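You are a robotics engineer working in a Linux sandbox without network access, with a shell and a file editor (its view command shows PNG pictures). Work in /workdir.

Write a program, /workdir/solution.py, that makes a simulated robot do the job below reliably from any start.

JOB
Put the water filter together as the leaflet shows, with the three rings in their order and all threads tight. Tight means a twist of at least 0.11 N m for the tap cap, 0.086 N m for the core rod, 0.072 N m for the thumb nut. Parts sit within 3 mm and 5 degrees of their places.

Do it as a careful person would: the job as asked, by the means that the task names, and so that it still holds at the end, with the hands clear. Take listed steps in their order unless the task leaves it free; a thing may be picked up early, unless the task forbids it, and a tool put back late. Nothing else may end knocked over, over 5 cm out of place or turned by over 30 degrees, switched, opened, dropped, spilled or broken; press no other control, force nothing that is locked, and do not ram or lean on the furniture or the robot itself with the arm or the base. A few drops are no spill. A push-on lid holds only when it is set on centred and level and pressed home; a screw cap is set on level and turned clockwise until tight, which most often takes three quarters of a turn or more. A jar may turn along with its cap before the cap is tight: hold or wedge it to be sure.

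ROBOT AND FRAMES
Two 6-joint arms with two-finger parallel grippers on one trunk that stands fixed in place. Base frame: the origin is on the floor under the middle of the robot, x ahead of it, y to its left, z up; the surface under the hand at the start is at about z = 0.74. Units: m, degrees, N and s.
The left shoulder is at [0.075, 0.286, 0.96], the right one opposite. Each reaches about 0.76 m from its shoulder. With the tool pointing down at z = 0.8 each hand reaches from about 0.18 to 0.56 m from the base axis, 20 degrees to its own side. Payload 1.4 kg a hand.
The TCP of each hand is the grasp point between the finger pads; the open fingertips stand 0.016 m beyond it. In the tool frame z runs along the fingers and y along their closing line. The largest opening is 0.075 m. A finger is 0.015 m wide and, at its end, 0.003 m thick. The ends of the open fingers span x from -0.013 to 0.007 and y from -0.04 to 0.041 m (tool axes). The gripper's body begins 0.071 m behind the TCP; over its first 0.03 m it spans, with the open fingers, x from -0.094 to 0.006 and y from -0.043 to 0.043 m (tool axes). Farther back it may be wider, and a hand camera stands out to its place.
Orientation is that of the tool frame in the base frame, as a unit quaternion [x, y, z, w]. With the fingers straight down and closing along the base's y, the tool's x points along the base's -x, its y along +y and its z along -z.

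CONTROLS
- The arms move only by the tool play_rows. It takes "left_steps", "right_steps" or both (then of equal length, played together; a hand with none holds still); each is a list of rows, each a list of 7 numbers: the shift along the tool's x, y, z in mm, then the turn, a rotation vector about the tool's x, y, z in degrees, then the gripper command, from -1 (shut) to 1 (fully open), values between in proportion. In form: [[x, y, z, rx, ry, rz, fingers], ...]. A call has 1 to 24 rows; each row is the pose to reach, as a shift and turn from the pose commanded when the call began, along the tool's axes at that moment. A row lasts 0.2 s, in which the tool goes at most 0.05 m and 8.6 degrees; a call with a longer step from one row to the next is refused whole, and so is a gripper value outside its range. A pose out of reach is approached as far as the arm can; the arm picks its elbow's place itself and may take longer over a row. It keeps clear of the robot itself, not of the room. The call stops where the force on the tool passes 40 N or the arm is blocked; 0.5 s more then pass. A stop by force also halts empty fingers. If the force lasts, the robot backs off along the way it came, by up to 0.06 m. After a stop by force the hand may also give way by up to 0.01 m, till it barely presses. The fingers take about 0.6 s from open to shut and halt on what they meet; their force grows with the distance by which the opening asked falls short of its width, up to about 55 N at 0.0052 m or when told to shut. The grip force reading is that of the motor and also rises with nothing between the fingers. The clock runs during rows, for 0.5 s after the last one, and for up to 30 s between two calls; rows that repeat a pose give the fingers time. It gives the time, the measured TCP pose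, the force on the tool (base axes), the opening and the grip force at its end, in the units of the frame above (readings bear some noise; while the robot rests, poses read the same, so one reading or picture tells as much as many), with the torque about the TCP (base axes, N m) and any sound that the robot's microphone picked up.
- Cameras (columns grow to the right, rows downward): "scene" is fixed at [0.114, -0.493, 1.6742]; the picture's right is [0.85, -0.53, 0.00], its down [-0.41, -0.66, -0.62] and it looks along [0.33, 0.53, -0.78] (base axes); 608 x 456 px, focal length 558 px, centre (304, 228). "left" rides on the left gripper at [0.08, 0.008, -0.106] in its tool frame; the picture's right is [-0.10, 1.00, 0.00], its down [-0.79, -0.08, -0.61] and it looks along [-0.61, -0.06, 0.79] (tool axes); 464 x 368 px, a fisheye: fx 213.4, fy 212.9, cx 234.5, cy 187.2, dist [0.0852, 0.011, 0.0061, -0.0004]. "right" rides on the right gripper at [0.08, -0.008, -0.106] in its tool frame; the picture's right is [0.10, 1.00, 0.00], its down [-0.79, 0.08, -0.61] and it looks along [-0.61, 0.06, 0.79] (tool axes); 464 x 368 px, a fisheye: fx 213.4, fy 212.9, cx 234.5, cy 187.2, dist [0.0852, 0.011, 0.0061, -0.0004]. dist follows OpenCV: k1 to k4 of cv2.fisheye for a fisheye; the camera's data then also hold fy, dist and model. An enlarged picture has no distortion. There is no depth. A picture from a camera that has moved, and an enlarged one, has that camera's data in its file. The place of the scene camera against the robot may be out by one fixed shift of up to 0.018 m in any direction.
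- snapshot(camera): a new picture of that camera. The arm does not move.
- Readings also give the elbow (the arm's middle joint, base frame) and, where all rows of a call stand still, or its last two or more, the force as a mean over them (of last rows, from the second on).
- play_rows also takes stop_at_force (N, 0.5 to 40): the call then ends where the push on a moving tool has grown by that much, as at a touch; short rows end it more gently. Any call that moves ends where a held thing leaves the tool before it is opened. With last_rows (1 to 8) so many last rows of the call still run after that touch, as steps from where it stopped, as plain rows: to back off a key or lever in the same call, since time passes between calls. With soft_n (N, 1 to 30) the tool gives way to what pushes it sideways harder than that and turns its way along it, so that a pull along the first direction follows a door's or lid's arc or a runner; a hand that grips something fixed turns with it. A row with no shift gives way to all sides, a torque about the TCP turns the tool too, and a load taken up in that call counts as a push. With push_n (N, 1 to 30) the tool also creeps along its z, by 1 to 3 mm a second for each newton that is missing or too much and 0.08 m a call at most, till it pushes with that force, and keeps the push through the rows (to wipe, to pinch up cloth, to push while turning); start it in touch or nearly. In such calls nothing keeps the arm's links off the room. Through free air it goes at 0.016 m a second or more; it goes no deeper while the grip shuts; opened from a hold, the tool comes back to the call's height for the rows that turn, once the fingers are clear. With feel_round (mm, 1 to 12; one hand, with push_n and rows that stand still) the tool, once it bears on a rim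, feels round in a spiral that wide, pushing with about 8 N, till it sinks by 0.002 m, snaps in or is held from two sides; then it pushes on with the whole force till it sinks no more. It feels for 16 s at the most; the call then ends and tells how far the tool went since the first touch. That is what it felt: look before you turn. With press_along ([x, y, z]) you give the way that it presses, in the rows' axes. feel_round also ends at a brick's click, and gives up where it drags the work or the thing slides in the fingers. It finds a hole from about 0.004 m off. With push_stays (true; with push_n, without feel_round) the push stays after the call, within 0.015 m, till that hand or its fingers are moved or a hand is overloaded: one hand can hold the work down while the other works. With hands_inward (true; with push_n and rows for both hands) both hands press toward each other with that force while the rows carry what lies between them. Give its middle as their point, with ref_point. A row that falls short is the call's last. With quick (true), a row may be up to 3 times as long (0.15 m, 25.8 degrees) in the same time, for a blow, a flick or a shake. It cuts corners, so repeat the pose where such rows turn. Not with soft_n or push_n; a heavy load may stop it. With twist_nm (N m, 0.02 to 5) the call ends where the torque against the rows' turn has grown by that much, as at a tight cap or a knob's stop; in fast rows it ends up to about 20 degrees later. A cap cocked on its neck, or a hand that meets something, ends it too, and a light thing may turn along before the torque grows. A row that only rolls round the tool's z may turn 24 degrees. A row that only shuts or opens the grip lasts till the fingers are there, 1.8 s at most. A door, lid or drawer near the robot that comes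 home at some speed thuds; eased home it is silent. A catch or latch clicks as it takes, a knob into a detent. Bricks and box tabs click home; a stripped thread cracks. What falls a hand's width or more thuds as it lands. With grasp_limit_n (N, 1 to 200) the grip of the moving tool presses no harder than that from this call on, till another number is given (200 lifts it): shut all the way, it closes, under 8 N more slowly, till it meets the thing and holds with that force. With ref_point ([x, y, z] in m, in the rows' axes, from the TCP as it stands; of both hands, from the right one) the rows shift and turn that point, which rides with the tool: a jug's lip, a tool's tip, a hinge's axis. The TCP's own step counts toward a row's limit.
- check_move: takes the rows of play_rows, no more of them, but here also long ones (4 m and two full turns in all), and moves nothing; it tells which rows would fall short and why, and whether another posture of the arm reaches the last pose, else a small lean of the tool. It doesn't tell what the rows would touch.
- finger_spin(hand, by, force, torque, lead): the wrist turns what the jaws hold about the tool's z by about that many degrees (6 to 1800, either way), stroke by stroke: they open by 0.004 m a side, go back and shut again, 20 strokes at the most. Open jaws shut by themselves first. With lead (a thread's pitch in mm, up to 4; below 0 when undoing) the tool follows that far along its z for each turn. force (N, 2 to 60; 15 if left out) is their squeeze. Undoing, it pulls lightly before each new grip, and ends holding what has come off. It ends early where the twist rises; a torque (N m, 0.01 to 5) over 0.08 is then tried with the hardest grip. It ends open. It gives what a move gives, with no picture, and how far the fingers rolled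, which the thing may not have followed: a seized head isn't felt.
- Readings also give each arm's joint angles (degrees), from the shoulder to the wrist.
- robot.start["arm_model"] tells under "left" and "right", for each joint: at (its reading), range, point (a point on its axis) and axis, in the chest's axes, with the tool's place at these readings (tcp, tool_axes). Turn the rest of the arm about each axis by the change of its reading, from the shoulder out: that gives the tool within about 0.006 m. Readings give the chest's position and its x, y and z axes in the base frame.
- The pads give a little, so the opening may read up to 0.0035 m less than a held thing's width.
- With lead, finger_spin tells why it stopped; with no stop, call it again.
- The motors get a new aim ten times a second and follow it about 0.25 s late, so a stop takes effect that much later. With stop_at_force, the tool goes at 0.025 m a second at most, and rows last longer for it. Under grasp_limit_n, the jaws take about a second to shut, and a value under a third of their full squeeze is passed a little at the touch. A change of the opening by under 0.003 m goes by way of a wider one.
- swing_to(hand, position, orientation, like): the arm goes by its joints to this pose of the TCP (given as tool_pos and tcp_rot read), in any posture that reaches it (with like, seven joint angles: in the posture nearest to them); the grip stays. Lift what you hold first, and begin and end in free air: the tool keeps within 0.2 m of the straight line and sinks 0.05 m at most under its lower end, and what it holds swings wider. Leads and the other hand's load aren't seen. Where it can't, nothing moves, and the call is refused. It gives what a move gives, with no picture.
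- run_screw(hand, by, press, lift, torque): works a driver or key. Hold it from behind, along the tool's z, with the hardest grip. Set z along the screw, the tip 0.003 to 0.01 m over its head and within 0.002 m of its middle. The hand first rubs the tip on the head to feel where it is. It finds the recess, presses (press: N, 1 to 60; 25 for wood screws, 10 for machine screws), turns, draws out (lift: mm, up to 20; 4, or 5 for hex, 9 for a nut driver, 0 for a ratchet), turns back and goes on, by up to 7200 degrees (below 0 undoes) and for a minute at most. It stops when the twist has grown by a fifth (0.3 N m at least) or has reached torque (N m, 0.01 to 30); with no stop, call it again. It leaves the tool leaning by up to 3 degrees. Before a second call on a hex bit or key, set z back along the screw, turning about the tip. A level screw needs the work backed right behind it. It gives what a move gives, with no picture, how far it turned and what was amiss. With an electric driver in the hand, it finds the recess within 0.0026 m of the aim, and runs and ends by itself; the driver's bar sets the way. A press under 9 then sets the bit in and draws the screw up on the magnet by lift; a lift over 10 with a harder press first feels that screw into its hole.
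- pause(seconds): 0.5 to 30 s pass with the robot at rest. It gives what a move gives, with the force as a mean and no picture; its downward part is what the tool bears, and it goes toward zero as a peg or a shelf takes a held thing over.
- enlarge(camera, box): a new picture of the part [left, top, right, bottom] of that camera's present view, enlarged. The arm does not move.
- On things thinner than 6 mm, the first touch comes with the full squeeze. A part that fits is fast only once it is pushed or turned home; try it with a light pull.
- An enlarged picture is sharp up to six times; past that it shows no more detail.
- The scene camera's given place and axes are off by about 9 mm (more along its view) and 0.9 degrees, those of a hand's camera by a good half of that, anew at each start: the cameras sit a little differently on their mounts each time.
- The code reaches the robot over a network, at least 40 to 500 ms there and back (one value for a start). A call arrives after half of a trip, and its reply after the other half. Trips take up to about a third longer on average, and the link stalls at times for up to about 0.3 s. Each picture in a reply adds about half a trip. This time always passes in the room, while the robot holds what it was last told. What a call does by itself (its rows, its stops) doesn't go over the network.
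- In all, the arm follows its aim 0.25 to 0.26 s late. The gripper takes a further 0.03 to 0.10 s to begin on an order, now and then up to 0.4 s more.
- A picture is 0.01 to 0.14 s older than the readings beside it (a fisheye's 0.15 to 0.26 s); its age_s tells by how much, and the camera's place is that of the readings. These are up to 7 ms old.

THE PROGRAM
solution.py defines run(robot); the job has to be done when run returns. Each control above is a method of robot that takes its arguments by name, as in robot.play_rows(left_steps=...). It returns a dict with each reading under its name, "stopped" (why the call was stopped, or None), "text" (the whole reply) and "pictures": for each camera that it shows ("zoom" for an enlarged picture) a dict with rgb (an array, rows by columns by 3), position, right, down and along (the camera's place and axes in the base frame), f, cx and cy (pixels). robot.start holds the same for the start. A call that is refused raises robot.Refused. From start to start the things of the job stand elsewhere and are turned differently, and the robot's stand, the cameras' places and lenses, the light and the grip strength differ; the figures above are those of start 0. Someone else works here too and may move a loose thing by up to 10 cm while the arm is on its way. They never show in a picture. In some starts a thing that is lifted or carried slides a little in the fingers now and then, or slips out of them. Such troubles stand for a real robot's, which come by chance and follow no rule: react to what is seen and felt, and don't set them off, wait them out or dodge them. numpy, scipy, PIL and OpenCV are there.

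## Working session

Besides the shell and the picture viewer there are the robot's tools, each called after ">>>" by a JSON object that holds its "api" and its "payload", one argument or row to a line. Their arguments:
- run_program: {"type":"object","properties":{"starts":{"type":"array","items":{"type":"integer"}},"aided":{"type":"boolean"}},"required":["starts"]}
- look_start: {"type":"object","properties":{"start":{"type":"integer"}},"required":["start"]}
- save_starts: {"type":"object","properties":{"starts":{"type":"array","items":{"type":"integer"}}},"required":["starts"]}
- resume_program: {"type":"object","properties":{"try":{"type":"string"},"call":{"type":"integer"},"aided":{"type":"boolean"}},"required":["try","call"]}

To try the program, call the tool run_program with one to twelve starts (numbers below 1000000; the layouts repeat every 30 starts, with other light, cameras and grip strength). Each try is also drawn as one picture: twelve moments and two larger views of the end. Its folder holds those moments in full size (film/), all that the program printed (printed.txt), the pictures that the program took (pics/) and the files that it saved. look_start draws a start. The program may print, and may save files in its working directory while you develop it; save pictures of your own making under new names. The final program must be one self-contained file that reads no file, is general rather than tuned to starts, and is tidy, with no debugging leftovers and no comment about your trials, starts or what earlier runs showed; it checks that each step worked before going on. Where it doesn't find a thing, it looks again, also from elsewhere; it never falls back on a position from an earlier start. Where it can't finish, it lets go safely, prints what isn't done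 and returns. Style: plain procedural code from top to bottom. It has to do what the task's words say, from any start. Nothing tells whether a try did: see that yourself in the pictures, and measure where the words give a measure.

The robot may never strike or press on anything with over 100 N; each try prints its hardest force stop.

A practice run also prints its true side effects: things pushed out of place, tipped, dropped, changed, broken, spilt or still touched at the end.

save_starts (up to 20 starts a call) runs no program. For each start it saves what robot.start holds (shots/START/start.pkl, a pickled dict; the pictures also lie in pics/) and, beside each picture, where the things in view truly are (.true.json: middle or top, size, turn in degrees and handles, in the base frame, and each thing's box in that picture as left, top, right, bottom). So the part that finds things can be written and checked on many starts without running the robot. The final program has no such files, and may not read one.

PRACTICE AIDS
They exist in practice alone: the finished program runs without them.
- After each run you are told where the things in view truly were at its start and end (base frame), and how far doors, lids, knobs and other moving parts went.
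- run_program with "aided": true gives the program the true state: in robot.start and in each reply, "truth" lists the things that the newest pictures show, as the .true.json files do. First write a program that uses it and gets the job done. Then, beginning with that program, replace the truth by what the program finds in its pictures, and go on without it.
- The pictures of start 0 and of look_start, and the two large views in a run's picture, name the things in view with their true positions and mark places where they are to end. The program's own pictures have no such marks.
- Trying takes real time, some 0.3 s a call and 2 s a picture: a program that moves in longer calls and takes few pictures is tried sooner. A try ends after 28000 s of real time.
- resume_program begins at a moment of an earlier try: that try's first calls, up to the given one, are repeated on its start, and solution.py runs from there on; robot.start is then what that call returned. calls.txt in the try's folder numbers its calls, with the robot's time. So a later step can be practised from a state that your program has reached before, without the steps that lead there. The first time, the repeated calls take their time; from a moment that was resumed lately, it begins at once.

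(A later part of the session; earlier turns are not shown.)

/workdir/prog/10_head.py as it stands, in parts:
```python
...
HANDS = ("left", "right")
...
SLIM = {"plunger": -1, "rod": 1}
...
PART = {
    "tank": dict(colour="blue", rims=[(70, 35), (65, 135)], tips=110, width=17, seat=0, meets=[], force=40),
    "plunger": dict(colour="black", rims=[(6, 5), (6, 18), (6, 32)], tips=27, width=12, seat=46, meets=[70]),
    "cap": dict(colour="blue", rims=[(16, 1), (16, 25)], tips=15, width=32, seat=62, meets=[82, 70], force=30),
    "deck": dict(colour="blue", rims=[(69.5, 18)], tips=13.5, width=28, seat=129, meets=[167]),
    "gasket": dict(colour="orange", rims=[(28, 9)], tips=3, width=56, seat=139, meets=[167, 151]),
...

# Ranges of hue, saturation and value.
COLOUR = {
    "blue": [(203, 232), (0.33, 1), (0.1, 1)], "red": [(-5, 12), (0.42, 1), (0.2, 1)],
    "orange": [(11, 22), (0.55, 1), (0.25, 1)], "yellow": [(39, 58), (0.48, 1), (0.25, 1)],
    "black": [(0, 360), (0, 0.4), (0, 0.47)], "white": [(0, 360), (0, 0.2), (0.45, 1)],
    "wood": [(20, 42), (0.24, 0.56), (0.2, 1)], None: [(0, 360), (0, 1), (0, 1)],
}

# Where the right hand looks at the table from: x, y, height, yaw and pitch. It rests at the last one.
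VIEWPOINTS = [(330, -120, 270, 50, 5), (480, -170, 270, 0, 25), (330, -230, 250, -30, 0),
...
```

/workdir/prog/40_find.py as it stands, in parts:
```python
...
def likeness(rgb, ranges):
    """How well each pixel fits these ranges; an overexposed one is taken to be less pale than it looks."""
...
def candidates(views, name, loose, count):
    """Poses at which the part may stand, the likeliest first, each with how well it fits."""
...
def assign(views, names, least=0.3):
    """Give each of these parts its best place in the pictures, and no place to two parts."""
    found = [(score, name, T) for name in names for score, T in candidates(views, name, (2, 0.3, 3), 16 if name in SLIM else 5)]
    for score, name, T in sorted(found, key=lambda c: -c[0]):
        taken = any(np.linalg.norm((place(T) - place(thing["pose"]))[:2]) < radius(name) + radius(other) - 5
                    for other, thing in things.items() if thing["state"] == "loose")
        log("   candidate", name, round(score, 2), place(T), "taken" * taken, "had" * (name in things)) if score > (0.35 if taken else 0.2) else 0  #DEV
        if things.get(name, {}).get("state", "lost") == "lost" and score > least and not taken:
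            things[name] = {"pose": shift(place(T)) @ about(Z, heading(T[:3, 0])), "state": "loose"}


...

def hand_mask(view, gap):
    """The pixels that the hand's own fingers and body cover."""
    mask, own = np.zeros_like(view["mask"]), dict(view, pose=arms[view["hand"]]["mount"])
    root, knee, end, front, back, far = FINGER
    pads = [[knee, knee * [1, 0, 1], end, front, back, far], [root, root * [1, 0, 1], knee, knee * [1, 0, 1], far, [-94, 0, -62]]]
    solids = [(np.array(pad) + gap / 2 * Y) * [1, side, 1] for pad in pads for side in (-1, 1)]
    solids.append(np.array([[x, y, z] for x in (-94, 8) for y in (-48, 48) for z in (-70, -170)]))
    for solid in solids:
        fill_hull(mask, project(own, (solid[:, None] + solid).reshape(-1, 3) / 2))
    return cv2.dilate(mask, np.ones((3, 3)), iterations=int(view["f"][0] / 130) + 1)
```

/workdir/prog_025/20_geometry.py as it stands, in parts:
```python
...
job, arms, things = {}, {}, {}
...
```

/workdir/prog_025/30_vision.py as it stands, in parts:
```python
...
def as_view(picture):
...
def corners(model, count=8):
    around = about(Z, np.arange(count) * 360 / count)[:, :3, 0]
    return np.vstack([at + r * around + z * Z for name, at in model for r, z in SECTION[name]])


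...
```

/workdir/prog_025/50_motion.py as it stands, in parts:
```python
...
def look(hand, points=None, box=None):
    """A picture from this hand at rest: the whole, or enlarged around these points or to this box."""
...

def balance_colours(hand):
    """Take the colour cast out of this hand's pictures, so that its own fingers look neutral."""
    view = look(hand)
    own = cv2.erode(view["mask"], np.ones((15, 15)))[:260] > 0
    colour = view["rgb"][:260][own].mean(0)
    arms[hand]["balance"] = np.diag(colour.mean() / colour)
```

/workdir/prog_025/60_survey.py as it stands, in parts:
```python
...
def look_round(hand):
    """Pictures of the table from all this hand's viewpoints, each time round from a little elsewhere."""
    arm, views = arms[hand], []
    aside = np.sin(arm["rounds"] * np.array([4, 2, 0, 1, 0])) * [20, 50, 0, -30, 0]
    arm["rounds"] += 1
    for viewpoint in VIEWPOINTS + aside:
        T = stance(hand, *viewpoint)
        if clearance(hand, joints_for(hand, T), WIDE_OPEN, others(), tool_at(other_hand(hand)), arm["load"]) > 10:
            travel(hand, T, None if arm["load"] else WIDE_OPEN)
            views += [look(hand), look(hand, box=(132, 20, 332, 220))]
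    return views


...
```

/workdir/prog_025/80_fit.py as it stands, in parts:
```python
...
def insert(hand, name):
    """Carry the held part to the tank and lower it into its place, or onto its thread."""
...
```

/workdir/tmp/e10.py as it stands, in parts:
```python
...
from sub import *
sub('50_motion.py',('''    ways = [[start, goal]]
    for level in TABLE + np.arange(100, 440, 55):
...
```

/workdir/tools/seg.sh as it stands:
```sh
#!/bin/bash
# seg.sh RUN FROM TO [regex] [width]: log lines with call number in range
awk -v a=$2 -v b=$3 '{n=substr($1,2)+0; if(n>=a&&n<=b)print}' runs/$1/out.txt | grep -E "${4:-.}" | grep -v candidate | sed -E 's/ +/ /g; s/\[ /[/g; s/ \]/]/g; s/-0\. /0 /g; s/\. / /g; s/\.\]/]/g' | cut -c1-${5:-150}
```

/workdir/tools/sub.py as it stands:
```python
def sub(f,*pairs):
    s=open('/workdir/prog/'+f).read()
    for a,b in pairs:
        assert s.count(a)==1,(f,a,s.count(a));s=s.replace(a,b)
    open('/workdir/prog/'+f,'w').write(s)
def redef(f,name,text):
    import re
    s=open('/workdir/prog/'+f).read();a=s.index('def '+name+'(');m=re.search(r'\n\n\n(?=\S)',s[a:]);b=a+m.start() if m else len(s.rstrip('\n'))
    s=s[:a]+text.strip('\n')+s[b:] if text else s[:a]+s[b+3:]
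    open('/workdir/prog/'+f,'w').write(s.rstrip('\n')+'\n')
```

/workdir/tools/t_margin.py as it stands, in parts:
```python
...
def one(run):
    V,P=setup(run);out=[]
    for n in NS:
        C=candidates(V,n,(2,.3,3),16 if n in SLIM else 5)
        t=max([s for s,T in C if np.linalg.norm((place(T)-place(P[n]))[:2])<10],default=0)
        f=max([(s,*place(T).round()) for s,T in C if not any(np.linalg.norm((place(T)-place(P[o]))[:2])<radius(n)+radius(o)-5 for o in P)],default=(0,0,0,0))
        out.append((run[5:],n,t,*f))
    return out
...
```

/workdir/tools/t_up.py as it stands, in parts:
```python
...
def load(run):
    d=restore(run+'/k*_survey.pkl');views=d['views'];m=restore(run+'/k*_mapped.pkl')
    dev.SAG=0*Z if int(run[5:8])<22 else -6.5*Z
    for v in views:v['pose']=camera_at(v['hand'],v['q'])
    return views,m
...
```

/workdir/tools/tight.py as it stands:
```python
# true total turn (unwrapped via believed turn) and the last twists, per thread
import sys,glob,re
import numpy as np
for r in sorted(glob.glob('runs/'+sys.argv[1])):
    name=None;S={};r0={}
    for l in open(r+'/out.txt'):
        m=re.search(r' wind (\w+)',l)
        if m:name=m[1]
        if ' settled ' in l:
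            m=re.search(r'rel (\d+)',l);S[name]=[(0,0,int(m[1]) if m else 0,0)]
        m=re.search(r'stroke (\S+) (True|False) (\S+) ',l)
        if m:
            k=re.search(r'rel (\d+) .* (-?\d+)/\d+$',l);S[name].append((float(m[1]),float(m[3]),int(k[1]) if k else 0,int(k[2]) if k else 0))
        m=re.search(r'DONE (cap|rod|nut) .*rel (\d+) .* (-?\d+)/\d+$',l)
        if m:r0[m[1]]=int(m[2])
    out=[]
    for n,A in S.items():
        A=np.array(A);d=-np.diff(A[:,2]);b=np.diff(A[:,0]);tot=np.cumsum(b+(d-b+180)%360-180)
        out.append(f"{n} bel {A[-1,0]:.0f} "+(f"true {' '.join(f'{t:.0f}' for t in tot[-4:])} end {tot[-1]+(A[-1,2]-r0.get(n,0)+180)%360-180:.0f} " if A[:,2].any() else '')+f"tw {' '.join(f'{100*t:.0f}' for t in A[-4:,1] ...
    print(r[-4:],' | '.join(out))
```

```bash
cd /workdir && cat > tmp/t12.py <<'E'
import sys;sys.path.insert(0,'tools')
from dev import *
R=pickle.load(open('tmp/colours.pkl','rb'))
def wq(x,w,q):
    i=np.argsort(x);c=np.cumsum(w[i]);return x[i][np.searchsorted(c,np.array(q)*c[-1])]
for run,n in(('121','gasket'),('121','yellow ring'),('t69','yellow ring'),('t30','gasket')):
  for r in R:
    if r['run'].endswith(run) and r['name']==n:
        hsv=cv2.cvtColor(r['c'][None].astype(np.float32)/255,cv2.COLOR_RGB2HSV)[0]
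        print(run,n,r['k'],round(r['s'].sum()),*[wq(hsv[:,k],r['s'],[.2,.5,.8]).round(2 if k else 0) for k in range(3)],round(likeness(r['c'][None],COLOUR[PART[n]['colour']])[0]@r['s']/r['s'].sum(),2),cv2.cvtColor(r['wood'][None,None].astype(np.float32)/255,cv2.COLOR_RGB2HSV)[0,0])
E
python tmp/t12.py
```

```text
121 gasket 8 71 [17. 19. 21.] [0.51 0.57 0.72] [0.53 0.67 0.79] 0.8 [34.58  0.38  0.6 ]
121 gasket 14 520 [17. 19. 19.] [0.59 0.6  0.62] [0.77 0.93 0.95] 0.94 [32.81  0.33  0.77]
121 gasket 15 575 [19. 25. 28.] [0.36 0.37 0.51] [0.61 0.94 0.95] 0.33 [43.94  0.3   0.94]
121 gasket 18 600 [25. 26. 27.] [0.46 0.48 0.49] [0.94 0.95 0.95] 0.25 [34.38  0.38  0.93]
121 gasket 19 2049 [27. 28. 30.] [0.29 0.3  0.32] [0.94 0.95 0.95] 0.01 [45.43  0.29  0.95]
121 yellow ring 4 77 [41. 42. 44.] [0.27 0.61 0.65] [0.29 0.37 0.44] 0.6 [32.52  0.34  0.62]
121 yellow ring 6 97 [42. 44. 47.] [0.49 0.54 0.67] [0.39 0.52 0.75] 0.89 [35.29  0.38  0.53]
121 yellow ring 8 61 [42. 44. 48.] [0.41 0.52 0.67] [0.34 0.44 0.76] 0.77 [34.58  0.38  0.6 ]
121 yellow ring 10 490 [50. 54. 57.] [0.48 0.52 0.54] [0.89 0.94 0.95] 0.91 [32.94  0.29  0.69]
121 yellow ring 11 1672 [73. 78. 80.] [0.16 0.18 0.21] [0.98 1.   1.  ] 0.1 [37.06  0.16  0.85]
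121 yellow ring 14 551 [54. 61. 65.] [0.4  0.45 0.46] [0.85 0.95 0.98] 0.34 [32.81  0.33  0.77]
121 yellow ring 15 1881 [68. 79. 80.] [0.16 0.18 0.24] [0.96 1.   1.  ] 0.13 [43.94  0.3   0.94]
121 yellow ring 16 430 [42. 54. 61.] [0.46 0.52 0.65] [0.38 0.9  0.95] 0.65 [33.75  0.38  0.82]
121 yellow ring 18 297 [42. 56. 65.] [0.37 0.49 0.62] [0.51 0.88 0.97] 0.48 [34.38  0.38  0.93]
121 yellow ring 19 1021 [41. 65. 71.] [0.28 0.34 0.62] [0.52 0.94 1.  ] 0.43 [45.43  0.29  0.95]
t69 yellow ring 10 102 [  0.   0. 200.] [0.  0.5 1. ] [0.   0.   0.01] 0.0 [33.1   0.19  0.58]
t69 yellow ring 12 209 [41. 43. 44.] [0.48 0.57 0.6 ] [0.49 0.8  0.87] 0.81 [38.82  0.25  0.54]
t69 yellow ring 16 636 [41. 43. 44.] [0.59 0.61 0.65] [0.44 0.78 0.8 ] 0.98 [32.08  0.37  0.54]
t69 yellow ring 17 2169 [41. 47. 47.] [0.56 0.58 0.64] [0.52 0.87 0.87] 0.99 [32.73  0.4   0.65]
t69 yellow ring 18 272 [41. 43. 44.] [0.57 0.6  0.67] [0.51 0.74 0.85] 0.99 [32.96  0.41  0.68]
t69 yellow ring 19 829 [40. 44. 48.] [0.53 0.57 0.66] [0.5  0.72 0.96] 0.98 [31.5   0.41  0.77]
t30 gasket 0 79 [ 9. 13. 14.] [0.44 0.54 0.65] [0.4  0.6  0.69] 0.67 [28.73  0.28  0.5 ]
t30 gasket 1 271 [11. 18. 18.] [0.51 0.53 0.56] [0.39 0.74 0.76] 0.67 [26.15  0.24  0.64]
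t30 gasket 2 157 [  0.  20. 240.] [0.   0.33 1.  ] [0.   0.   0.01] 0.0 [80.    0.03  0.38]
t30 gasket 4 367 [12. 14. 15.] [0.59 0.67 0.7 ] [0.39 0.64 0.69] 0.9 [29.3   0.33  0.51]
t30 gasket 6 78 [11. 13. 14.] [0.45 0.59 0.67] [0.38 0.57 0.64] 0.68 [30.73  0.35  0.46]
t30 gasket 8 139 [10. 12. 14.] [0.44 0.59 0.65] [0.35 0.51 0.55] 0.71 [33.06  0.4   0.49]
t30 gasket 10 628 [14. 14. 15.] [0.61 0.63 0.67] [0.94 0.97 1.  ] 0.97 [31.53  0.36  0.65]
t30 gasket 11 2144 [26. 27. 29.] [0.39 0.41 0.43] [1. 1. 1.] 0.07 [30.23  0.28  0.93]
t30 gasket 14 653 [17. 18. 19.] [0.53 0.58 0.61] [0.96 0.99 1.  ] 0.97 [33.7   0.37  0.78]
t30 gasket 15 2228 [24. 25. 26.] [0.4  0.44 0.46] [0.99 1.   1.  ] 0.34 [33.26  0.37  0.96]
t30 gasket 16 368 [13. 16. 17.] [0.57 0.65 0.69] [0.51 0.95 0.99] 0.9 [33.53  0.39  0.69]
t30 gasket 18 193 [13. 14. 16.] [0.5  0.63 0.67] [0.54 0.91 0.97] 0.81 [34.52  0.39  0.74]
t30 gasket 19 650 [13. 21. 23.] [0.48 0.52 0.65] [0.48 0.98 1.  ] 0.84 [33.79  0.35  0.96]
```

```bash
cd /workdir && cat > tmp/t13.py <<'E'
import sys;sys.path.insert(0,'tools')
from dev import *
L=[]
for d in sorted(glob.glob('shots/*'))[::4]:
    s=pickle.load(open(d+'/start.pkl','rb'))
    for h in HANDS:
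        v=as_view(s['pictures'][h]);y,x=np.mgrid[:368,:464];r=np.hypot((x-v['c'][0])/v['f'][0],(y-v['c'][1])/v['f'][1]);b=cv2.blur(v['rgb'].max(2),(3,3))<7
        L.append((np.percentile(r[b&(r>.9)],1),r[~b].max(),v['f'][0],*v['c'],np.polyval([*v['dist'][::-1],1],1.1**2)))
print(np.array(L)[::4].round(3).tolist());print(np.array(L).min(0),np.array(L).max(0))
E
python tmp/t13.py; grep -n "likeness(\|COLOUR\[" prog/[0-8]*.py | cut -c1-170
```

```text
[[1.277, 1.284, 213.4, 234.0, 186.7, 1.129], [1.283, 1.291, 213.4, 234.0, 186.7, 1.129], [1.278, 1.285, 213.4, 234.0, 186.7, 1.129], [1.277, 1.285, 213.4, 234.0, 186.7, 1.129], [1.276, 1.282, 213.4, 234.0, 186.7, 1.129], [1.275, 1.284, 213.4, 234.0, 186.7, 1.129], [1.277, 1.284, 213.4, 234.0, 186.7, 1.129], [1.278, 1.288, 213.4, 234.0, 186.7, 1.129], [1.279, 1.288, 213.4, 234.0, 186.7, 1.129], [1.279, 1.287, 213.4, 234.0, 186.7, 1.129], [1.275, 1.284, 213.4, 234.0, 186.7, 1.129], [1.278, 1.288, 213.4, 234.0, 186.7, 1.129], [1.278, 1.288, 213.4, 234.0, 186.7, 1.129]]
[  1.19   1.28 213.4  234.   186.7    1.13] [  1.28   1.37 213.4  234.   186.7    1.13]
prog/40_find.py:5:def likeness(rgb, ranges):
prog/40_find.py:28:    like = likeness(sample(view["rgb"], uv[None]), COLOUR[PART[name]["colour"]])[0]
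prog/40_find.py:52:    tint = likeness(rgb, COLOUR[PART[name]["colour"]]) if z < 70 else 1
prog/40_find.py:93:        white = likeness(sample(view["rgb"], pipe), COLOUR["white"]).mean(1)
prog/40_find.py:244:        votes, seen = votes + weight * likeness(sample(view["rgb"], uv), COLOUR["wood"]), seen + weight
```

```bash
cd /workdir && python - <<'E'
import sys;sys.path.insert(0,'tools')
from sub import *
redef('40_find.py','likeness','''def likeness(rgb, colour):
    """How well each pixel fits one of the colour's ranges."""
    hsv = cv2.cvtColor(rgb.astype(np.float32) / 255, cv2.COLOR_RGB2HSV)
    best = 0
    for ranges in COLOUR[colour]:
        like = 1
        for k, ((low, high), soft) in enumerate(zip(ranges, (5, 0.1, 0.12))):
            off = np.abs((hsv[..., k] - (low + high) / 2 + 180) % 360 - 180) - (high - low) / 2
            like = like * np.clip(1 - off / soft, 0, 1)
        best = np.maximum(best, like)
    return best
''')
s=open('prog/40_find.py').read().replace('COLOUR[PART[name]["colour"]]','PART[name]["colour"]').replace('COLOUR["white"]','"white"').replace('COLOUR["wood"]','"wood"');open('prog/40_find.py','w').write(s)
s=open('prog/10_head.py').read();a=s.index('# Ranges of hue');b=s.index('# Where the right hand')
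s=s[:a]+'''# Ranges of hue, saturation and value; a second set tells how the colour looks when overexposed.
COLOUR = {
    "blue": [[(203, 232), (0.33, 1), (0.1, 1)]],
    "red": [[(-5, 12), (0.42, 1), (0.2, 1)]],
    "orange": [[(11, 21), (0.55, 1), (0.25, 1)], [(16, 29), (0.28, 1), (0.93, 1)]],
    "yellow": [[(39, 58), (0.48, 1), (0.25, 1)], [(51, 82), (0.16, 1), (0.93, 1)]],
    "black": [[(0, 360), (0, 0.4), (0, 0.47)]],
    "white": [[(0, 360), (0, 0.2), (0.45, 1)]],
    "wood": [[(20, 42), (0.24, 0.56), (0.2, 1)], [(30, 52), (0.2, 0.5), (0.93, 1)]],
    None: [[(0, 360), (0, 1), (0, 1)]],
}

'''+s[b:];open('prog/10_head.py','w').write(s)
sub('40_find.py',('''    found = [(score, name, T) for name in names for score, T in candidates(views, name, (2, 0.3, 3), 16 if name in SLIM else 5)]
''','''    found = [(score, name, T) for name in names
             for score, T in candidates(views, name, (2, 0.3, 3), 50 if name in SLIM else 5)]
'''),('''    """The pixels that the hand's own fingers and body cover."""
    mask, own = np.zeros_like(view["mask"]), dict(view, pose=arms[view["hand"]]["mount"])
''','''    """The pixels that the hand's own fingers and body cover, and the fisheye's black corners."""
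    pixels = np.indices(view["mask"].shape[::-1]).T
    mask = np.ascontiguousarray(np.linalg.norm((pixels - view["c"]) / view["f"], axis=2) > 1.26, np.uint8)
    own = dict(view, pose=arms[view["hand"]]["mount"])
''')) if 'def hand_mask' in open('prog/40_find.py').read() else print('elsewhere')
redef('50_motion.py','balance_colours','''def balance_colours(hand):
    """Take the colour cast out of this hand's pictures, so that its own fingers look neutral, and lighten dark ones."""
    view = look(hand)
    own = cv2.erode(view["mask"], np.ones((15, 15)))[:260] > 0
    colour = view["rgb"][:260][own].mean(0)
    gain = np.clip(100 / view["rgb"].mean(), 1, 1.5)
    arms[hand]["balance"] = np.diag(gain * colour.mean() / colour) @ arms[hand]["balance"]
''')
E
grep -n "def hand_mask" prog/*.py; sed -i 's/16 if n in SLIM/50 if n in SLIM/; s/v.pop(.soft.,0)/v.pop("soft",0);v["mask"]=hand_mask(v,75)/' tools/t_margin.py
```

```text
prog/40_find.py:268:def hand_mask(view, gap):
```

```bash
cd /workdir && python - <<'E'
import sys;sys.path.insert(0,'tools')
from sub import *
sub('40_find.py',('''    pixels = np.indices(view["mask"].shape[::-1]).T
    mask = np.ascontiguousarray(np.linalg.norm((pixels - view["c"]) / view["f"], axis=2) > 1.26, np.uint8)
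    own = dict(view, pose=arms[view["hand"]]["mount"])
''','''    mask, own = np.zeros_like(view["mask"]), dict(view, pose=arms[view["hand"]]["mount"])
    if view["dist"] is not None:
        mask[np.linalg.norm((np.indices(mask.shape[::-1]).T - view["c"]) / view["f"], axis=2) > 1.26] = 1
'''))
E
time NORM=1 timeout 570 python tools/t_margin.py '02[345]_*' 022_start44 022_start30 022_start48
```

```text
tank         med 0.46 low 129:0.40 62:0.40 107:0.41 69:0.41  | margin 129:0.40/0.00(0,0) 62:0.40/0.00(0,0) 107:0.41/0.00(0,0) 69:0.41/0.00(0,0)
plunger      med 0.59 low 124:0.39 94:0.48 68:0.49 96:0.52  | margin 124:0.39/0.27(214,-188) 94:0.48/0.22(236,-243) 68:0.49/0.22(287,152) 96:0.52/0.22(267,154)
cap          med 0.70 low 62:0.61 121:0.61 92:0.63 75:0.64  | margin 62:0.61/0.00(0,0) 121:0.61/0.00(0,0) 92:0.63/0.00(0,0) 75:0.64/0.00(0,0)
deck         med 0.52 low 61:0.45 70:0.46 121:0.46 30:0.46  | margin 70:0.46/0.03(653,21) 61:0.45/0.00(0,0) 121:0.46/0.00(0,0) 30:0.46/0.00(0,0)
gasket       med 0.76 low 96:0.54 121:0.60 62:0.64 123:0.64  | margin 96:0.54/0.01(749,393) 121:0.60/0.02(691,392) 123:0.64/0.02(318,102) 62:0.64/0.01(713,533)
rod          med 0.51 low 48:0.44 94:0.45 121:0.45 69:0.47  | margin 62:0.47/0.33(755,193) 48:0.44/0.26(664,106) 69:0.47/0.28(731,19) 71:0.50/0.31(688,145)
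red ring     med 0.60 low 96:0.45 137:0.51 94:0.52 121:0.54  | margin 96:0.45/0.26(697,478) 137:0.51/0.26(689,429) 107:0.55/0.25(689,429) 94:0.52/0.20(690,449)
yellow ring  med 0.62 low 107:0.43 129:0.44 69:0.46 94:0.50  | margin 107:0.43/0.26(672,-584) 69:0.46/0.29(700,-544) 129:0.44/0.25(748,-524) 137:0.50/0.25(670,-588)
black ring   med 0.62 low 121:0.48 129:0.52 69:0.54 62:0.55  | margin 121:0.48/0.16(158,415) 65:0.58/0.18(157,414) 129:0.52/0.12(217,-80) 125:0.56/0.14(158,376)
sleeve       med 0.52 low 48:0.40 129:0.42 62:0.42 139:0.43  | margin 125:0.49/0.24(725,103) 135:0.49/0.23(703,133) 94:0.45/0.17(654,-214) 79:0.46/0.17(674,-39)
plate        med 0.70 low 122:0.62 62:0.63 92:0.65 125:0.67  | margin 122:0.62/0.00(0,0) 62:0.63/0.00(0,0) 92:0.65/0.00(0,0) 125:0.67/0.00(0,0)
nut          med 0.61 low 121:0.46 44:0.46 72:0.49 104:0.53  | margin 121:0.46/0.21(237,111) 44:0.46/0.16(199,-430) 72:0.49/0.17(256,156) 76:0.56/0.20(342,145)
upper tank   med 0.46 low 121:0.32 68:0.35 72:0.36 62:0.38  | margin 121:0.32/0.00(0,0) 104:0.45/0.12(315,297) 76:0.46/0.13(229,-6) 69:0.48/0.15(340,-287)
lid          med 0.64 low 90:0.56 62:0.58 92:0.58 70:0.60  | margin 90:0.56/0.00(0,0) 62:0.58/0.00(0,0) 92:0.58/0.00(0,0) 70:0.60/0.00(0,0)
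real	7m55.367s
user	15m6.421s
sys	0m10.610s
```

```bash
cd /workdir && bash tools/seg.sh 025_start122 46 290 'grip|park|sight|creep|shut|TROUBLE|pull|settled|pressed|above|lower|DONE|site' 190 | head -90
```

```text
[46 36] site [450 80 740] []
[46 36] grip plunger 4.13 left 31 pitch, yaw, side, ahead 35 -30 1 1.76
[46 36] grip cap 3.49 right 51 pitch, yaw, side, ahead 41 0 1 1.28
[46 36] grip deck 4.38 left 47 pitch, yaw, side, ahead 21 0 1 2.0
[46 36] grip red ring 2.48 left 55 pitch, yaw, side, ahead 41 -30 1 1.67
[46 36] grip nut 3.88 left 49 pitch, yaw, side, ahead 35 20 1 1.59
[46 36] grip red ring 2.88 right 55 pitch, yaw, side, ahead 28 -30 1 2.26
[46 36] park red ring right [390 -380 740]
[49 70] sight red ring [-2 0.7 0.9] [0 -0.1] 0.64 0.92
[50 72] creep [2.6 1.4 19.8] [-0.9 -0.2 0.8]
[53 75] creep [-0.9 -0.2 20.9] [-0.8 0.2 4.6] [-0.6 0.4 4.4] [-0.5 0.1 4.3]
[54 76] TROUBLE the fingers do not get down beside the red ring
[54 76] site [450 80 740] []
[54 76] grip plunger 4.13 left 31 pitch, yaw, side, ahead 35 -30 1 1.76
[54 76] grip cap 3.49 right 51 pitch, yaw, side, ahead 41 0 1 1.28
[54 76] grip deck 4.38 left 47 pitch, yaw, side, ahead 21 0 1 2.0
[54 76] grip red ring 2.04 left 55 pitch, yaw, side, ahead 28 0 1 1.96
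[54 76] grip nut 3.88 left 49 pitch, yaw, side, ahead 35 20 1 1.59
[54 76] grip red ring 2.36 right 55 pitch, yaw, side, ahead 28 40 1 2.2
[54 76] park red ring right [390 -380 740]
[57 80] sight red ring [-0.5 0.1 1.3] [0.1 0] 0.7 0.91
[58 82] creep [-0.9 -0.3 10.8] [-0.2 0 2.7]
[61 85] creep [-0.2 0 22.8] [0.7 1.9 4.7] [1.2 1.5 4.2] [1.3 1.5 4.1]
[62 87] TROUBLE the fingers do not get down beside the red ring
[62 87] site [450 80 740] []
[62 87] grip plunger 4.13 left 31 pitch, yaw, side, ahead 35 -30 1 1.76
[62 87] grip cap 3.49 right 51 pitch, yaw, side, ahead 41 0 1 1.28
[62 87] grip deck 4.38 left 47 pitch, yaw, side, ahead 21 0 1 2.0
[62 87] grip red ring 1.81 left 55 pitch, yaw, side, ahead 41 -30 1 1.67
[62 87] grip nut 3.88 left 49 pitch, yaw, side, ahead 35 20 1 1.59
[62 87] grip red ring 1.98 right 55 pitch, yaw, side, ahead 21 -30 1 2.08
[62 87] park red ring right [390 -380 740]
[64 91] sight red ring [2.7 4.9 0.6] [0.1 -0.1] 0.65 0.91
[65 92] creep [-3 -5.3 16.5] [-1.8 -0.8 -0.1]
[68 95] creep [-1.8 -0.8 20] [0 0 4.2] [0 0 4.1] [0.3 -0.1 3.8]
[69 97] TROUBLE the fingers do not get down beside the red ring
[69 97] site [450 80 740] []
[69 97] grip plunger 4.13 left 31 pitch, yaw, side, ahead 35 -30 1 1.76
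[69 97] grip cap 3.49 right 51 pitch, yaw, side, ahead 41 0 1 1.28
[69 97] grip deck 4.38 left 47 pitch, yaw, side, ahead 21 0 1 2.0
[69 97] grip red ring 1.45 left 55 pitch, yaw, side, ahead 28 0 1 1.96
[69 97] grip nut 3.88 left 49 pitch, yaw, side, ahead 35 20 1 1.59
[69 97] grip red ring 1.68 right 63 pitch, yaw, side, ahead 21 90 1 2.02
[69 97] park red ring right [390 -380 740]
[72 102] sight red ring [4.9 3.4 0.9] [-0.1 0] 0.7 0.99
[73 103] creep [-3 0.1 17.9] [-1 -0.4 0.9]
[76 107] creep [-1 -0.4 21] [-0.9 -2 1.2] [-1.9 -1.2 -1.3] [1.6 1.7 0.3]
[77 112] shut red ring 45.8 24.2 T [135.7 124 4] rel 184 tilt 0 tank [507 63] -92/0
[77 112] TROUBLE the fingers missed the red ring
[81 115] sight red ring [2.7 0.1 0.5] [0 -0] 0.69 0.99
[81 115] site [450 70 740] ['red ring']
[81 115] grip plunger 4.29 left 31 pitch, yaw, side, ahead 28 -40 1 1.94
[81 115] grip cap 3.49 right 51 pitch, yaw, side, ahead 41 0 1 1.28
[81 115] grip red ring 1.55 right 55 pitch, yaw, side, ahead 46 70 1 1.49
[81 115] grip nut 3.88 left 49 pitch, yaw, side, ahead 35 20 1 1.59
[81 115] grip red ring 1.72 right 55 pitch, yaw, side, ahead 21 90 1 1.6
[81 115] park red ring right [390 -380 740]
[84 119] sight red ring [0.5 -1.1 0.1] [-0.1 -0] 0.68 0.98
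[85 121] creep [-2.9 2 13.4] [0.1 -0.3 1.9]
[86 122] creep [0.1 -0.3 22] [0.1 -0.4 -0.3]
[87 128] shut red ring 45.8 24.5 T [133.7 123.9 4] rel 186 tilt 0 tank [507 63] -92/0
[87 128] TROUBLE the fingers missed the red ring
[91 130] sight red ring [2.9 -0.5 0.1] [0 -0] 0.67 0.97
[91 130] site [450 70 740] ['red ring']
[91 130] grip plunger 4.29 left 31 pitch, yaw, side, ahead 28 -40 1 1.94
[91 130] grip cap 3.49 right 51 pitch, yaw, side, ahead 41 0 1 1.28
[91 130] grip red ring 1.54 right 55 pitch, yaw, side, ahead 41 60 1 1.67
[91 130] grip nut 3.88 left 49 pitch, yaw, side, ahead 35 20 1 1.59
[91 130] grip red ring 1.37 right 55 pitch, yaw, side, ahead 28 60 1 1.55
[91 130] park red ring right [390 -380 740]
[94 135] sight red ring [-0.9 -0.7 0.2] [0 0] 0.68 0.94
[95 136] creep [-0.8 2.1 10.9] [-0.1 0.1 1.7]
[98 140] creep [-0.1 0.1 21.8] [-1.3 -0.6 2.6] [-1.4 0.6 2.2] [-0.5 1 2]
[99 141] shut red ring 42.1 24.4 T [129 117.8 4] rel 194 tilt 0 tank [507 63] -92/0
[102 147] creep [-1.1 0.6 8.7] [-1.2 0.4 -1.3]
[106 151] sight red ring [6.3 2.3 -0.2] [-0.2 -0] 0.69 0.95
[106 151] tank grip 3.87 left 34 28 -70
[111 158] sight tank [0 1.3 1.9] [-0.4 0] 0.54 1
[112 160] creep [-1.2 5.6 9.5] [1.6 0.6 2]
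[113 162] creep [1.6 0.6 65] [-1.1 0.2 -1.3]
[114 164] shut tank 15.7 33.2 T [0 0 0] rel 0 tilt 0 tank [506 64] -91/0
[121 176] grip plunger 4.12 left 31 pitch, yaw, side, ahead 35 -30 1 1.74
[125 182] sight plunger [-2.2 1.2 0.2] [0.5 1.1] 0.6 1.0
[126 184] creep [4.4 -2.7 24.3] [-1.5 1.2 -1.4]
[127 185] creep [-1.5 1.2 13.5] [-0.2 0.1 0.2]
[128 187] shut plunger 11.1 24.7 T [-156.8 -95.5 0] rel 284 tilt 1 tank [435 74] -11/0
[133 195] creep [5.2 -1.7 16] [0.3 0.3 0.9]
[136 198] creep [1.2 0.4 2.3] [0.7 0.1 -1.3]
[136 198] above (0, 0) [-0.6 0.1 71.7] T [-0.2 0.1 71] rel 295 tilt 1 tank [435 74] -11/0 skid 0.55 -0.4
[137 199] lower 63 [0.5 1.1 65.7] T [0.8 0.3 65] rel 295 tilt 1 tank [435 74] -11/0
```

```bash
cd /workdir && bash tools/seg.sh 025_start122 150 260 'TROUBLE|pull|settled|pressed|above|lower|DONE|stroke|line up' 170 | head -50; grep -h -E "pull" runs/02[345]_*/out.txt | awk '{print $4}' | sort -n | awk '{a[NR]=$1}END{for(i=1;i<=NR;i+=6)printf a[i]" ";for(i=NR-12;i<=NR;i++)printf a[i]" "}'; echo; bash tools/seg.sh 025_start129 43 60 'sight|TROUBLE|cand' 150|tail -5;  bash tools/seg.sh 025_start138 450 465 'sight|TROUBLE|cand' 150
```

```text
[157 226] line up cap in hand [-1.3 -2.3 1.5] [1.9 -0.9] 0.68
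[160 230] lower 77 [0.6 -0.2 78.3] T [-2.5 0.3 76] rel 338 tilt 2 tank [435 73] -10/0
[163 230] line up cap in hand [0 0 -0] [-0.1 -0.2] 0.69
[167 235] above (0, 0) [0.8 -0.6 72.4] T [-1.5 0.5 71] rel 338 tilt 1 tank [435 73] -10/0 skid 0.53 0.52
[168 236] lower 67.5 [-2 1.5 71.3] T [-3.8 2.1 70] rel 338 tilt 1 tank [435 73] -10/0
[174 238] line up cap in hand [0 0 0] [0 0] 0.68
[174 238] above (0, 0) [0.5 0 71.4] T [-0.5 0.6 70] rel 338 tilt 2 tank [435 74] -10/0 skid 0.53 0.51
[175 240] lower 67.5 [-1 0.7 69.8] T [-2.7 1.3 70] rel 339 tilt 1 tank [435 74] -10/0
[176 242] pressed [-0.5 0.3 69.9] T [-2.7 1.3 69] rel 339 tilt 1 tank [435 74] -10/0
[179 242] line up cap in hand [-0.1 -0.2 0.2] [0.6 -0.5] 0.69
[180 247] settled [-2.2 1.5 70.7] T [-5 2.9 69] rel 338 tilt 1 tank [435 74] -10/0
[181 249] stroke 69.49 True 0.07 [0 0] [0.5 1 0.3] 34 ax 0.03 T [-2.4 5.4 69] rel 269 tilt 1 tank [435 74] -10/0
[184 251] line up cap in hand [0 0 -0.1] [-0.3 -0.4] 0.71
[184 251] pull 10.16 [1.6 1.2 7.8] T [-2.6 6.4 76] rel 269 tilt 1 tank [435 74] -10/0
[184 251] TROUBLE the thread has not caught the cap
[189 256] line up cap in hand [0 0 0] [0.1 -0.5] 0.71
[192 260] lower 77 [-0.8 0.9 79.5] T [-2.8 2.2 78] rel 349 tilt 1 tank [435 74] -10/0
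[195 260] line up cap in hand [0 0 -0] [0.6 -0.4] 0.67
[197 263] above 2 [0.5 0 72.2] T [-1.7 1.4 70] rel 349 tilt 2 tank [435 74] -10/0 skid 0.49 0.53
[198 265] lower 67.5 [-1.3 1.1 71.2] T [-2.8 2.2 70] rel 349 tilt 1 tank [435 74] -10/0
[204 266] line up cap in hand [-0.2 -0.6 0] [-1.1 0.6] 0.68
[208 271] above 3 [-0.9 -0.6 74.9] T [-4.5 -0.1 74] rel 348 tilt 2 tank [436 73] -10/0 skid 0.48 0.52
[209 273] lower 67.5 [-0.2 0.3 70.2] T [-3.3 -0.9 69] rel 348 tilt 2 tank [436 73] -10/0
[210 274] lower 68.0 [-0.7 -0.8 70] T [-3.3 -0.9 69] rel 348 tilt 1 tank [436 73] -10/0
[211 275] pressed [-0.6 -0.9 69.8] T [-3.3 -0.9 69] rel 348 tilt 1 tank [436 73] -10/0
[214 275] line up cap in hand [0 0.2 -0.1] [0.6 -0.1] 0.69
[215 280] settled [-1.5 -1.1 69.6] T [-4.3 -1.1 69] rel 348 tilt 1 tank [436 73] -10/0
[216 282] stroke 79.86 True 0.06 [0 0] [2.4 0.5 0.6] 35 ax 0.02 T [-1.2 4.6 70] rel 269 tilt 1 tank [436 73] -10/0
[219 284] line up cap in hand [-0.2 0 -0] [0.1 -0.7] 0.64
[219 284] pull 7.22 [0.2 0.8 5.5] T [-2 3.4 73] rel 269 tilt 1 tank [436 73] -10/0
[219 284] TROUBLE the thread has not caught the cap
[224 289] line up cap in hand [0 2.4 -3.7] [0.5 -0.4] 0.54
[226 293] lower 77 [0.9 -0.9 76.4] T [0.5 0.8 75] rel 357 tilt 4 tank [436 73] -10/0
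[229 293] line up cap in hand [-0.1 -1.3 -0.3] [-4 -0.2] 0.61
[233 298] above 4 [2.2 -1.4 71.2] T [0.8 -1.2 71] rel 357 tilt 0 tank [436 73] -10/0 skid 0.42 0.56
[234 299] lower 67.5 [0.5 -1.1 70.1] T [1.6 0 70] rel 357 tilt 0 tank [436 73] -10/0
[235 300] lower 68.0 [0.4 -1 70.9] T [-0.4 -0.4 71] rel 356 tilt 1 tank [436 73] -10/0
[236 301] pressed [1.6 -0.8 67.5] T [-0.4 -0.4 68] rel 356 tilt 0 tank [436 73] -10/0
[239 301] line up cap in hand [0 -0.1 0.1] [0.2 -0] 0.65
[240 306] settled [1 -2 67.2] T [-0.2 0.1 68] rel 357 tilt 0 tank [436 73] -11/0
[241 308] stroke 88.79 True 0.1 [0 0] [-0.8 1.9 -0.4] 38 ax 0.03 T [-0.4 1.1 67] rel 269 tilt 0 tank [436 73] -11/0
[245 310] line up cap in hand [-1.6 -0.3 1.2] [0.2 -1.6] 0.7
[245 310] pull 0.96 [0.3 0.5 2.7] T [-0.2 0.1 68] rel 269 tilt 0 tank [436 73] -11/0
[254 325] stroke 228.27 True 0.09 [2.4 0.1] [-1.1 1.1 -1.2] 35 ax 0.04 T [0.8 0.3 67] rel 130 tilt 0 tank [435 73] -11/0
-1.47 -0.58 -0.51 -0.21 -0.06 0.08 0.17 0.21 0.27 0.34 0.4 0.47 0.61 0.72 0.77 0.94 1.09 1.21 1.05 1.08 1.09 1.1 1.12 1.13 1.13 1.2 1.21 1.29 7.22 10.16 10.33 
[46 72] sight cap [-5.4 -12.3 -2.9] [-0.1 -0.1] 0.01 0.0
[47 72] TROUBLE the cap is not where it was
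[50 76] sight cap [0.6 1.6 -1.1] [-0.3 -0.5] 0.78 0.98
[456 613] sight sleeve [3.4 10.2 -0.4] [-0.4 -0.3] 0.08 0.46
[457 613] TROUBLE the sleeve is not where it was
```

```bash
cd /workdir && head -5 tools/final.py; python tools/final.py '025_*'; python tools/tight.py '025_*'; python tools/margins.py '025_*'
```

```text
# true final offsets from the axis (mean of tank/deck/nut), heights and tilts
from dev import *
import collections,re
D=collections.defaultdict(list)
for r in sorted(sum([glob.glob('runs/'+a) for a in sys.argv[1:]],[])):
deck 11 mean 0.9 [0.9 1.  1.1 1.1 1.3 1.4] dz 0.0 0.0 tilt 0.0
gasket 11 mean 1.3 [1.3 1.5 1.7 2.1 2.2 2.4] dz 0.0 0.0 tilt 0.0
sleeve 11 mean 1.4 [1.5 1.7 1.7 1.8 1.9 2.1] dz 0.0 0.0 tilt 0.0
plate 11 mean 0.7 [0.8 0.9 0.9 1.  1.  1.2] dz 0.0 0.0 tilt 0.0
upper tank 11 mean 1.1 [1.  1.4 1.7 1.9 2.1 2.1] dz 0.0 0.0 tilt 0.0
lid 11 mean 1.4 [1.3 1.4 1.4 1.9 1.9 3.3] dz 0.0 0.0 tilt 0.0
plunger 11 mean 0.8 [0.8 0.9 0.9 1.2 1.3 1.4] dz 0.0 0.0 tilt 0.0
red ring 11 mean 0.8 [0.8 0.9 0.9 1.  1.1 1.1] dz 0.0 0.0 tilt 0.0
yellow ring 11 mean 0.9 [0.7 0.9 1.  1.1 1.5 1.7] dz 0.0 0.0 tilt 0.0
black ring 11 mean 0.8 [0.7 0.8 0.9 1.2 1.3 1.3] dz 0.0 0.0 tilt 0.0
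t120 cap bel 1085 true 1065 1072 1077 1079 end 1079 tw 17 28 24 36 | rod bel 2178 true 2159 2165 2170 2173 end 2174 tw 11 26 22 33 | nut bel 2174 true 2155 2162 2169 2175 end 2176 tw 10 13 21 37
t121 
t122 cap bel 1091 true 1067 1075 1079 1080 end 1080 tw 19 18 24 34 | rod bel 2190 true 2151 2159 2167 2174 end 2175 tw 12 18 24 35 | nut bel 2174 true 2152 2159 2167 2174 end 2174 tw 8 15 21 23
t123 cap bel 1091 true 1067 1074 1078 1079 end 1079 tw 16 22 27 40 | rod bel 2180 true 2153 2161 2168 2172 end 2172 tw 9 15 28 32 | nut bel 2199 true 2155 2163 2169 2174 end 2174 tw 6 13 23 30
t124 cap bel 1084 true 1063 1070 1077 1079 end 1079 tw 21 29 25 51 | rod bel 2178 true 2156 2162 2168 2173 end 2173 tw 11 21 23 36 | nut bel 2171 true 2152 2160 2166 2172 end 2172 tw 7 17 24 28
t125 cap bel 1094 true 1076 1080 1079 1079 end 1079 tw 25 20 26 29 | rod bel 2172 true 2152 2159 2165 2170 end 2171 tw 8 16 26 28 | nut bel 2173 true 2154 2161 2168 2171 end 2171 tw 11 9 21 32
t127 cap bel 1085 true 1063 1069 1076 1080 end 1080 tw 15 19 24 34 | rod bel 2174 true 2152 2159 2165 2171 end 2171 tw 9 17 23 29 | nut bel 2188 true 2161 2167 2173 2176 end 2176 tw 12 14 26 33
t129 cap bel 1079 true 1057 1065 1072 1078 end 1078 tw 14 18 29 38 | rod bel 2173 true 2152 2159 2165 2170 end 2171 tw 11 19 22 34 | nut bel 2179 true 2156 2163 2169 2173 end 2173 tw 12 15 22 32
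t135 cap bel 1082 true 1059 1066 1073 1080 end 1080 tw 11 19 26 46 | rod bel 2172 true 2153 2160 2167 2173 end 2173 tw 3 13 21 32 | nut bel 2174 true 2151 2159 2166 2172 end 2172 tw 4 13 21 29
t137 cap bel 1079 true 1059 1067 1074 1080 end 1080 tw 14 16 25 45 | rod bel 2173 true 2154 2161 2168 2173 end 2173 tw 4 14 21 30 | nut bel 2177 true 2157 2164 2171 2175 end 2176 tw 15 13 30 34
t138 cap bel 1091 true 1072 1079 1079 1079 end 1079 tw 23 21 26 20 | rod bel 2177 true 2156 2163 2168 2173 end 2173 tw 18 18 29 41 | nut bel 2173 true 2148 2156 2162 2169 end 2169 tw 6 12 18 28
t139 cap bel 1092 true 1068 1075 1081 1082 end 1081 tw 15 22 26 32 | rod bel 2174 true 2154 2161 2168 2173 end 2173 tw 9 17 21 29 | nut bel 2181 true 2159 2166 2169 2170 end 2170 tw 10 26 22 21
cand 166 0.22 121 44 yellow ring; 0.32 137 38 upper tank; 0.36 122 46 upper tank; 0.37 129 43 tank; 0.38 121 44 rod; 0.39 121 44 tank; 0.39 123 42 gasket; 0.39 124 39 plunger; 0.39 137 38 tank; 0.39 138 42 tank; 0.4 121 44 cap; 0.41 121 44 upper tank
sight score 175 0.41 139 245 rod; 0.48 123 241 rod; 0.48 123 751 lid; 0.49 120 296 rod; 0.5 124 243 rod; 0.5 127 280 rod; 0.5 129 279 rod; 0.51 135 262 rod; 0.52 122 749 black ring; 0.52 125 262 rod; 0.53 137 248 rod; 0.53 138 261 rod
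sight share 175 0.67 139 492 sleeve; 0.69 124 473 sleeve; 0.71 125 462 sleeve; 0.71 138 476 sleeve; 0.74 129 478 sleeve; 0.78 127 61 sleeve; 0.78 135 475 sleeve; 0.84 127 530 sleeve; 0.87 122 795 sleeve; 0.87 137 461 sleeve; 0.9 120 45 gasket; 0.91 122 57 red ring
tank 1138 0.39 139 779 ; 0.43 122 143 ; 0.45 138 122 ; 0.46 123 576 ; 0.46 137 104 ; 0.46 138 675 ; 0.46 139 110 ; 0.47 122 1021 ; 0.47 123 123 ; 0.47 123 147 ; 0.47 124 105 ; 0.47 129 125 
in hand 388 0.5 122 1021 upper tank; 0.53 124 92 cap; 0.54 122 224 cap; 0.54 124 100 cap; 0.54 124 86 cap; 0.54 138 109 cap; 0.55 125 673 upper tank; 0.56 122 867 nut; 0.56 125 99 cap; 0.56 127 112 cap; 0.56 138 104 cap; 0.57 122 861 nut
sits score 110 0.51 123 775 lid; 0.51 124 74 plunger; 0.53 123 445 red ring; 0.54 135 423 red ring; 0.57 129 475 black ring; 0.57 138 687 upper tank; 0.58 122 745 yellow ring; 0.58 139 766 upper tank; 0.59 123 488 black ring; 0.6 122 1028 upper tank; 0.6 122 792 black ring; 0.6 124 418 red ring
sits share 110 0.74 139 242 gasket; 0.76 129 713 lid; 0.81 122 418 gasket; 0.82 129 275 gasket; 0.84 123 238 gasket; 0.85 138 257 gasket; 0.86 120 293 gasket; 0.87 137 245 gasket; 0.89 125 259 gasket; 0.9 127 276 gasket; 0.9 135 259 gasket; 0.91 123 445 red ring
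sits off 110 -2.5 122 1052 lid; -2.3 139 790 lid; -2.2 135 496 sleeve; -2.1 123 488 black ring; -2.1 127 553 sleeve; -2.0 129 713 lid; -1.9 135 720 lid; -1.7 127 610 plate; -1.6 122 823 sleeve; -1.6 125 703 lid; -1.5 123 466 yellow ring; -1.4 127 527 black ring
```

```bash
cd /workdir && cat tools/bias.py | head -30; cat prog/90_dev.py; for r in runs/025_*; do grep -B9 "DONE lid" $r/out.txt | grep -E "pressed|sits|DONE" | sed -E 's/ rel.*//; s/^\[[0-9 ]*\] *//' | tr '\n' ' '; echo; done
```

```text
from dev import *
import re,collections
D=collections.defaultdict(list)
def vec(l,k):return np.array(re.findall(r'\[([^\]]*)\]',l)[k].split(),float)
for r in sorted(sum([glob.glob('runs/'+a) for a in sys.argv[1:]],[])):
    L=[l for l in open(r+'/out.txt') if l[0]=='[' and '##' not in l];P={int(os.path.basename(f)[1:5]):f for f in glob.glob(r+'/k*_line_*.pkl')}
    for i,l in enumerate(L):
        if ' above ' in l and ' T ' in l and ' lower ' in L[i+1]:
            n=int(l[1:].split()[0]);f=P[max(k for k in P if k<=n)];d=pickle.load(open(f,'rb'));name=os.path.basename(f)[11:-4]
            if np.abs(vec(l,2)[:2]).max()>20:continue
            fw=unit(d['tank'][:3,:3].T@(place(d['T'])-place(d['views'][0]['pose']))*[1,1,0]);B=np.array([fw,np.cross(Z,fw),Z]);lv=float(L[i+1].split('lower')[1].split()[0])
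            D[name].append([*B@(vec(l,2)-vec(l,1)),*(B@vec(l,1))[:2],*(B@(vec(L[i+1],1)-vec(l,1)))[:2],vec(L[i+1],1)[2]<lv+3.5,'(0, 0)' in l])
np.set_printoptions(precision=1)
print('true-believed mean/std | believed above (first tries) | drift in lower | success')
for n,A in D.items():
    A=np.array(A);k=A[:,8]>0;print(n,len(A),A[:,:3].mean(0),A[:,:3].std(0),'|',A[k,3:5].mean(0),A[k,3:5].std(0),'|',A[:,5:7].mean(0),A[:,5:7].std(0),'|',round(A[:,7].mean(),2))


import pickle, sys, time, traceback, base64, zlib
np.set_printoptions(precision=1, suppress=True, linewidth=200)
NM={'tap plunger':'plunger','tap cap':'cap','thumb nut':'nut','core rod':'rod','mineral ring':'red ring','sand ring':'yellow ring','carbon ring':'black ring','gasket':'gasket','end plate':'plate','ceramic sleeve':'sleeve','filter deck':'deck','filter lid':'lid','upper tank':'upper tank','lower tank':'tank'}
DEV={'n':0,'truth':{},'f':None,'t':0,'k':0}
def true_pose(t):
    p=np.array(t['centre'])*1000;p[2]=t['foot_top_z'][0]*1000
    if t['name']=='lower tank':return shift(p)@about(Z,t['yaw']-90)@shift(-23*X)
    return shift(p)
def truly(n):
    t=DEV['truth'].get(n)
    if not t:return ''
    k=DEV['truth']['tank']
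    return f"T {place(inverse(true_pose(k))@true_pose(t))-seat_of(n)*[1,1,0]} rel {(t['yaw']-k['yaw'])%360:.0f} tilt {t['tilt']} tank {place(true_pose(k))[:2].round().astype(int)} {k['yaw']:.0f}/{k['tilt']}"
def log(*a):
    print(f"[{DEV['n']} {DEV['t']:.0f}]",*[round(float(x),2) if isinstance(x,(float,np.floating)) else x for x in a],file=DEV['f'],flush=True)
def state():
    return dict(job={k:v for k,v in job.items() if k!='robot'},arms={h:dict(a,lens=dict(a['lens'],rgb=None)) for h,a in arms.items()},things=things,truth=DEV['truth'],n=DEV['n'])
def keep(tag,views=(),**more):
    pickle.dump(dict(state(),views=[dict({k:x for k,x in v.items() if k not in('soft',)},rgb=cv2.imencode('.png',v['rgb'])[1],mask=cv2.imencode('.png',v['mask'])[1]) for v in views],**more),open(f"k{DEV['n']:04d}_{tag.replace(' ','_')}.pkl",'wb'))
class Spy:
    def __init__(s,r):s.r=r;s.start=r.start;s.Refused=r.Refused;s.see(r.start)
    def see(s,r):
        for t in r.get('truth',[]):
            if t['name'] in NM:DEV['truth'][NM[t['name']]]=t
        DEV['t']=r.get('time',DEV['t'])
    def __getattr__(s,name):
        def f(**kw):
            r=getattr(s.r,name)(**kw);DEV['n']+=1;s.see(r)
            ex=[l for l in r['text'].split('\n') if not l.startswith(('left_','right_','time','chest','taken','left joints','right joints')) and 'times; it' not in l]
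            if (ex or r['stopped']) and name!='check_move':log('  ##',name,ex)
            return r
        return f
def run(robot):
    DEV['f']=open('out.txt','w');t0=time.time();robot=Spy(robot)
    try:
        if STATE:
            st=min(pickle.loads(zlib.decompress(base64.b64decode(STATE))),key=lambda d:sum(np.linalg.norm(np.subtract(d['job']['reply'][h+'_tool_pos'],robot.start[h+'_tool_pos'])) for h in HANDS));job.update(st['job'],robot=robot);arms.update(st['arms']);things.update(st['things']);DEV['n']=st['n'];DEV['truth']={**st['truth'],**DEV['truth']}
        experiment(robot)
    except Exception:
        log(traceback.format_exc());keep('crash')
    log('real',time.time()-t0,'cpu',time.process_time())
pressed [ -0.1   0.3 249.5] T [ -0.8  -0.7 250. ] sits lid [ 0.7  0.9 -0. ] [-0.2 -0.1] 0.71 0.96 T [ -0.8  -0.7 250. ] DONE lid T [ -0.8  -0.7 250. ] 

pressed [ -1.    0.5 250.3] T [ -0.5   1.8 250. ] sits lid [-0.   2.5 -0.3] [-0.3 -0.2] 0.63 0.93 T [ -0.5   1.8 250. ] DONE lid T [ -0.5   1.8 250. ] 
pressed [ -0.2  -0.1 249.4] T [  1.6  -1.3 250. ] sits lid [-0.1  0.7 -0.2] [-0.1  0.3] 0.51 0.98 T [  0.2  -1.2 250. ] DONE lid T [  0.2  -1.2 250. ] 
pressed [ -0.1   0.4 250.3] T [ -1.    0.8 250. ] sits lid [ 0.5  0.7 -0.2] [-0.3  0. ] 0.7 1.0 T [ -1.    0.8 250. ] DONE lid T [ -1.    0.8 250. ] 
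pressed [ -0.1  -0.1 248.7] T [  0.6   0.6 250. ] sits lid [ 0.9  1.6 -0.2] [-0.3 -0.1] 0.64 1.0 T [  0.6   0.6 250. ] DONE lid T [  0.6   0.6 250. ] 
pressed [ -0.9   0.4 248.5] T [ -1.   -0.9 250. ] sits lid [ 0.3  0.7 -0. ] [-0.1  0.1] 0.7 0.98 T [ -1.   -0.9 250. ] DONE lid T [ -1.   -0.9 250. ] 
pressed [ -0.7   0.2 249.6] T [ -0.8   0.3 250. ] sits lid [-2.   1.3  0.1] [ 0.  -0.4] 0.67 0.76 T [ -0.8   0.3 250. ] DONE lid T [ -0.8   0.3 250. ] 
pressed [ -0.1   1.5 248.7] T [  1.2   0.7 250. ] sits lid [0.7 1.9 0.1] [0.1 0.1] 0.7 1.0 T [  1.2   0.7 250. ] DONE lid T [  1.2   0.7 250. ] 
pressed [  0.4   0.4 250.6] T [  0.8  -1.3 250. ] sits lid [0.7 0.2 0.3] [-0.4 -0. ] 0.66 0.95 T [  0.8  -1.3 250. ] DONE lid T [  0.8  -1.3 250. ] 
pressed [  0.9  -0.4 249.4] T [ -0.3   0.6 250. ] sits lid [-1.2  0.5 -0.4] [ 0.1 -0.1] 0.69 0.99 T [ -0.3   0.6 250. ] DONE lid T [ -0.3   0.6 250. ] 
pressed [ -0.8  -0.4 251.9] T [ -1.4   2.8 250. ] sits lid [-0.3  2.3 -0.3] [-0.1  0.1] 0.65 0.91 T [ -2.4   2.5 250. ] DONE lid T [ -2.4   2.5 250. ] 
```

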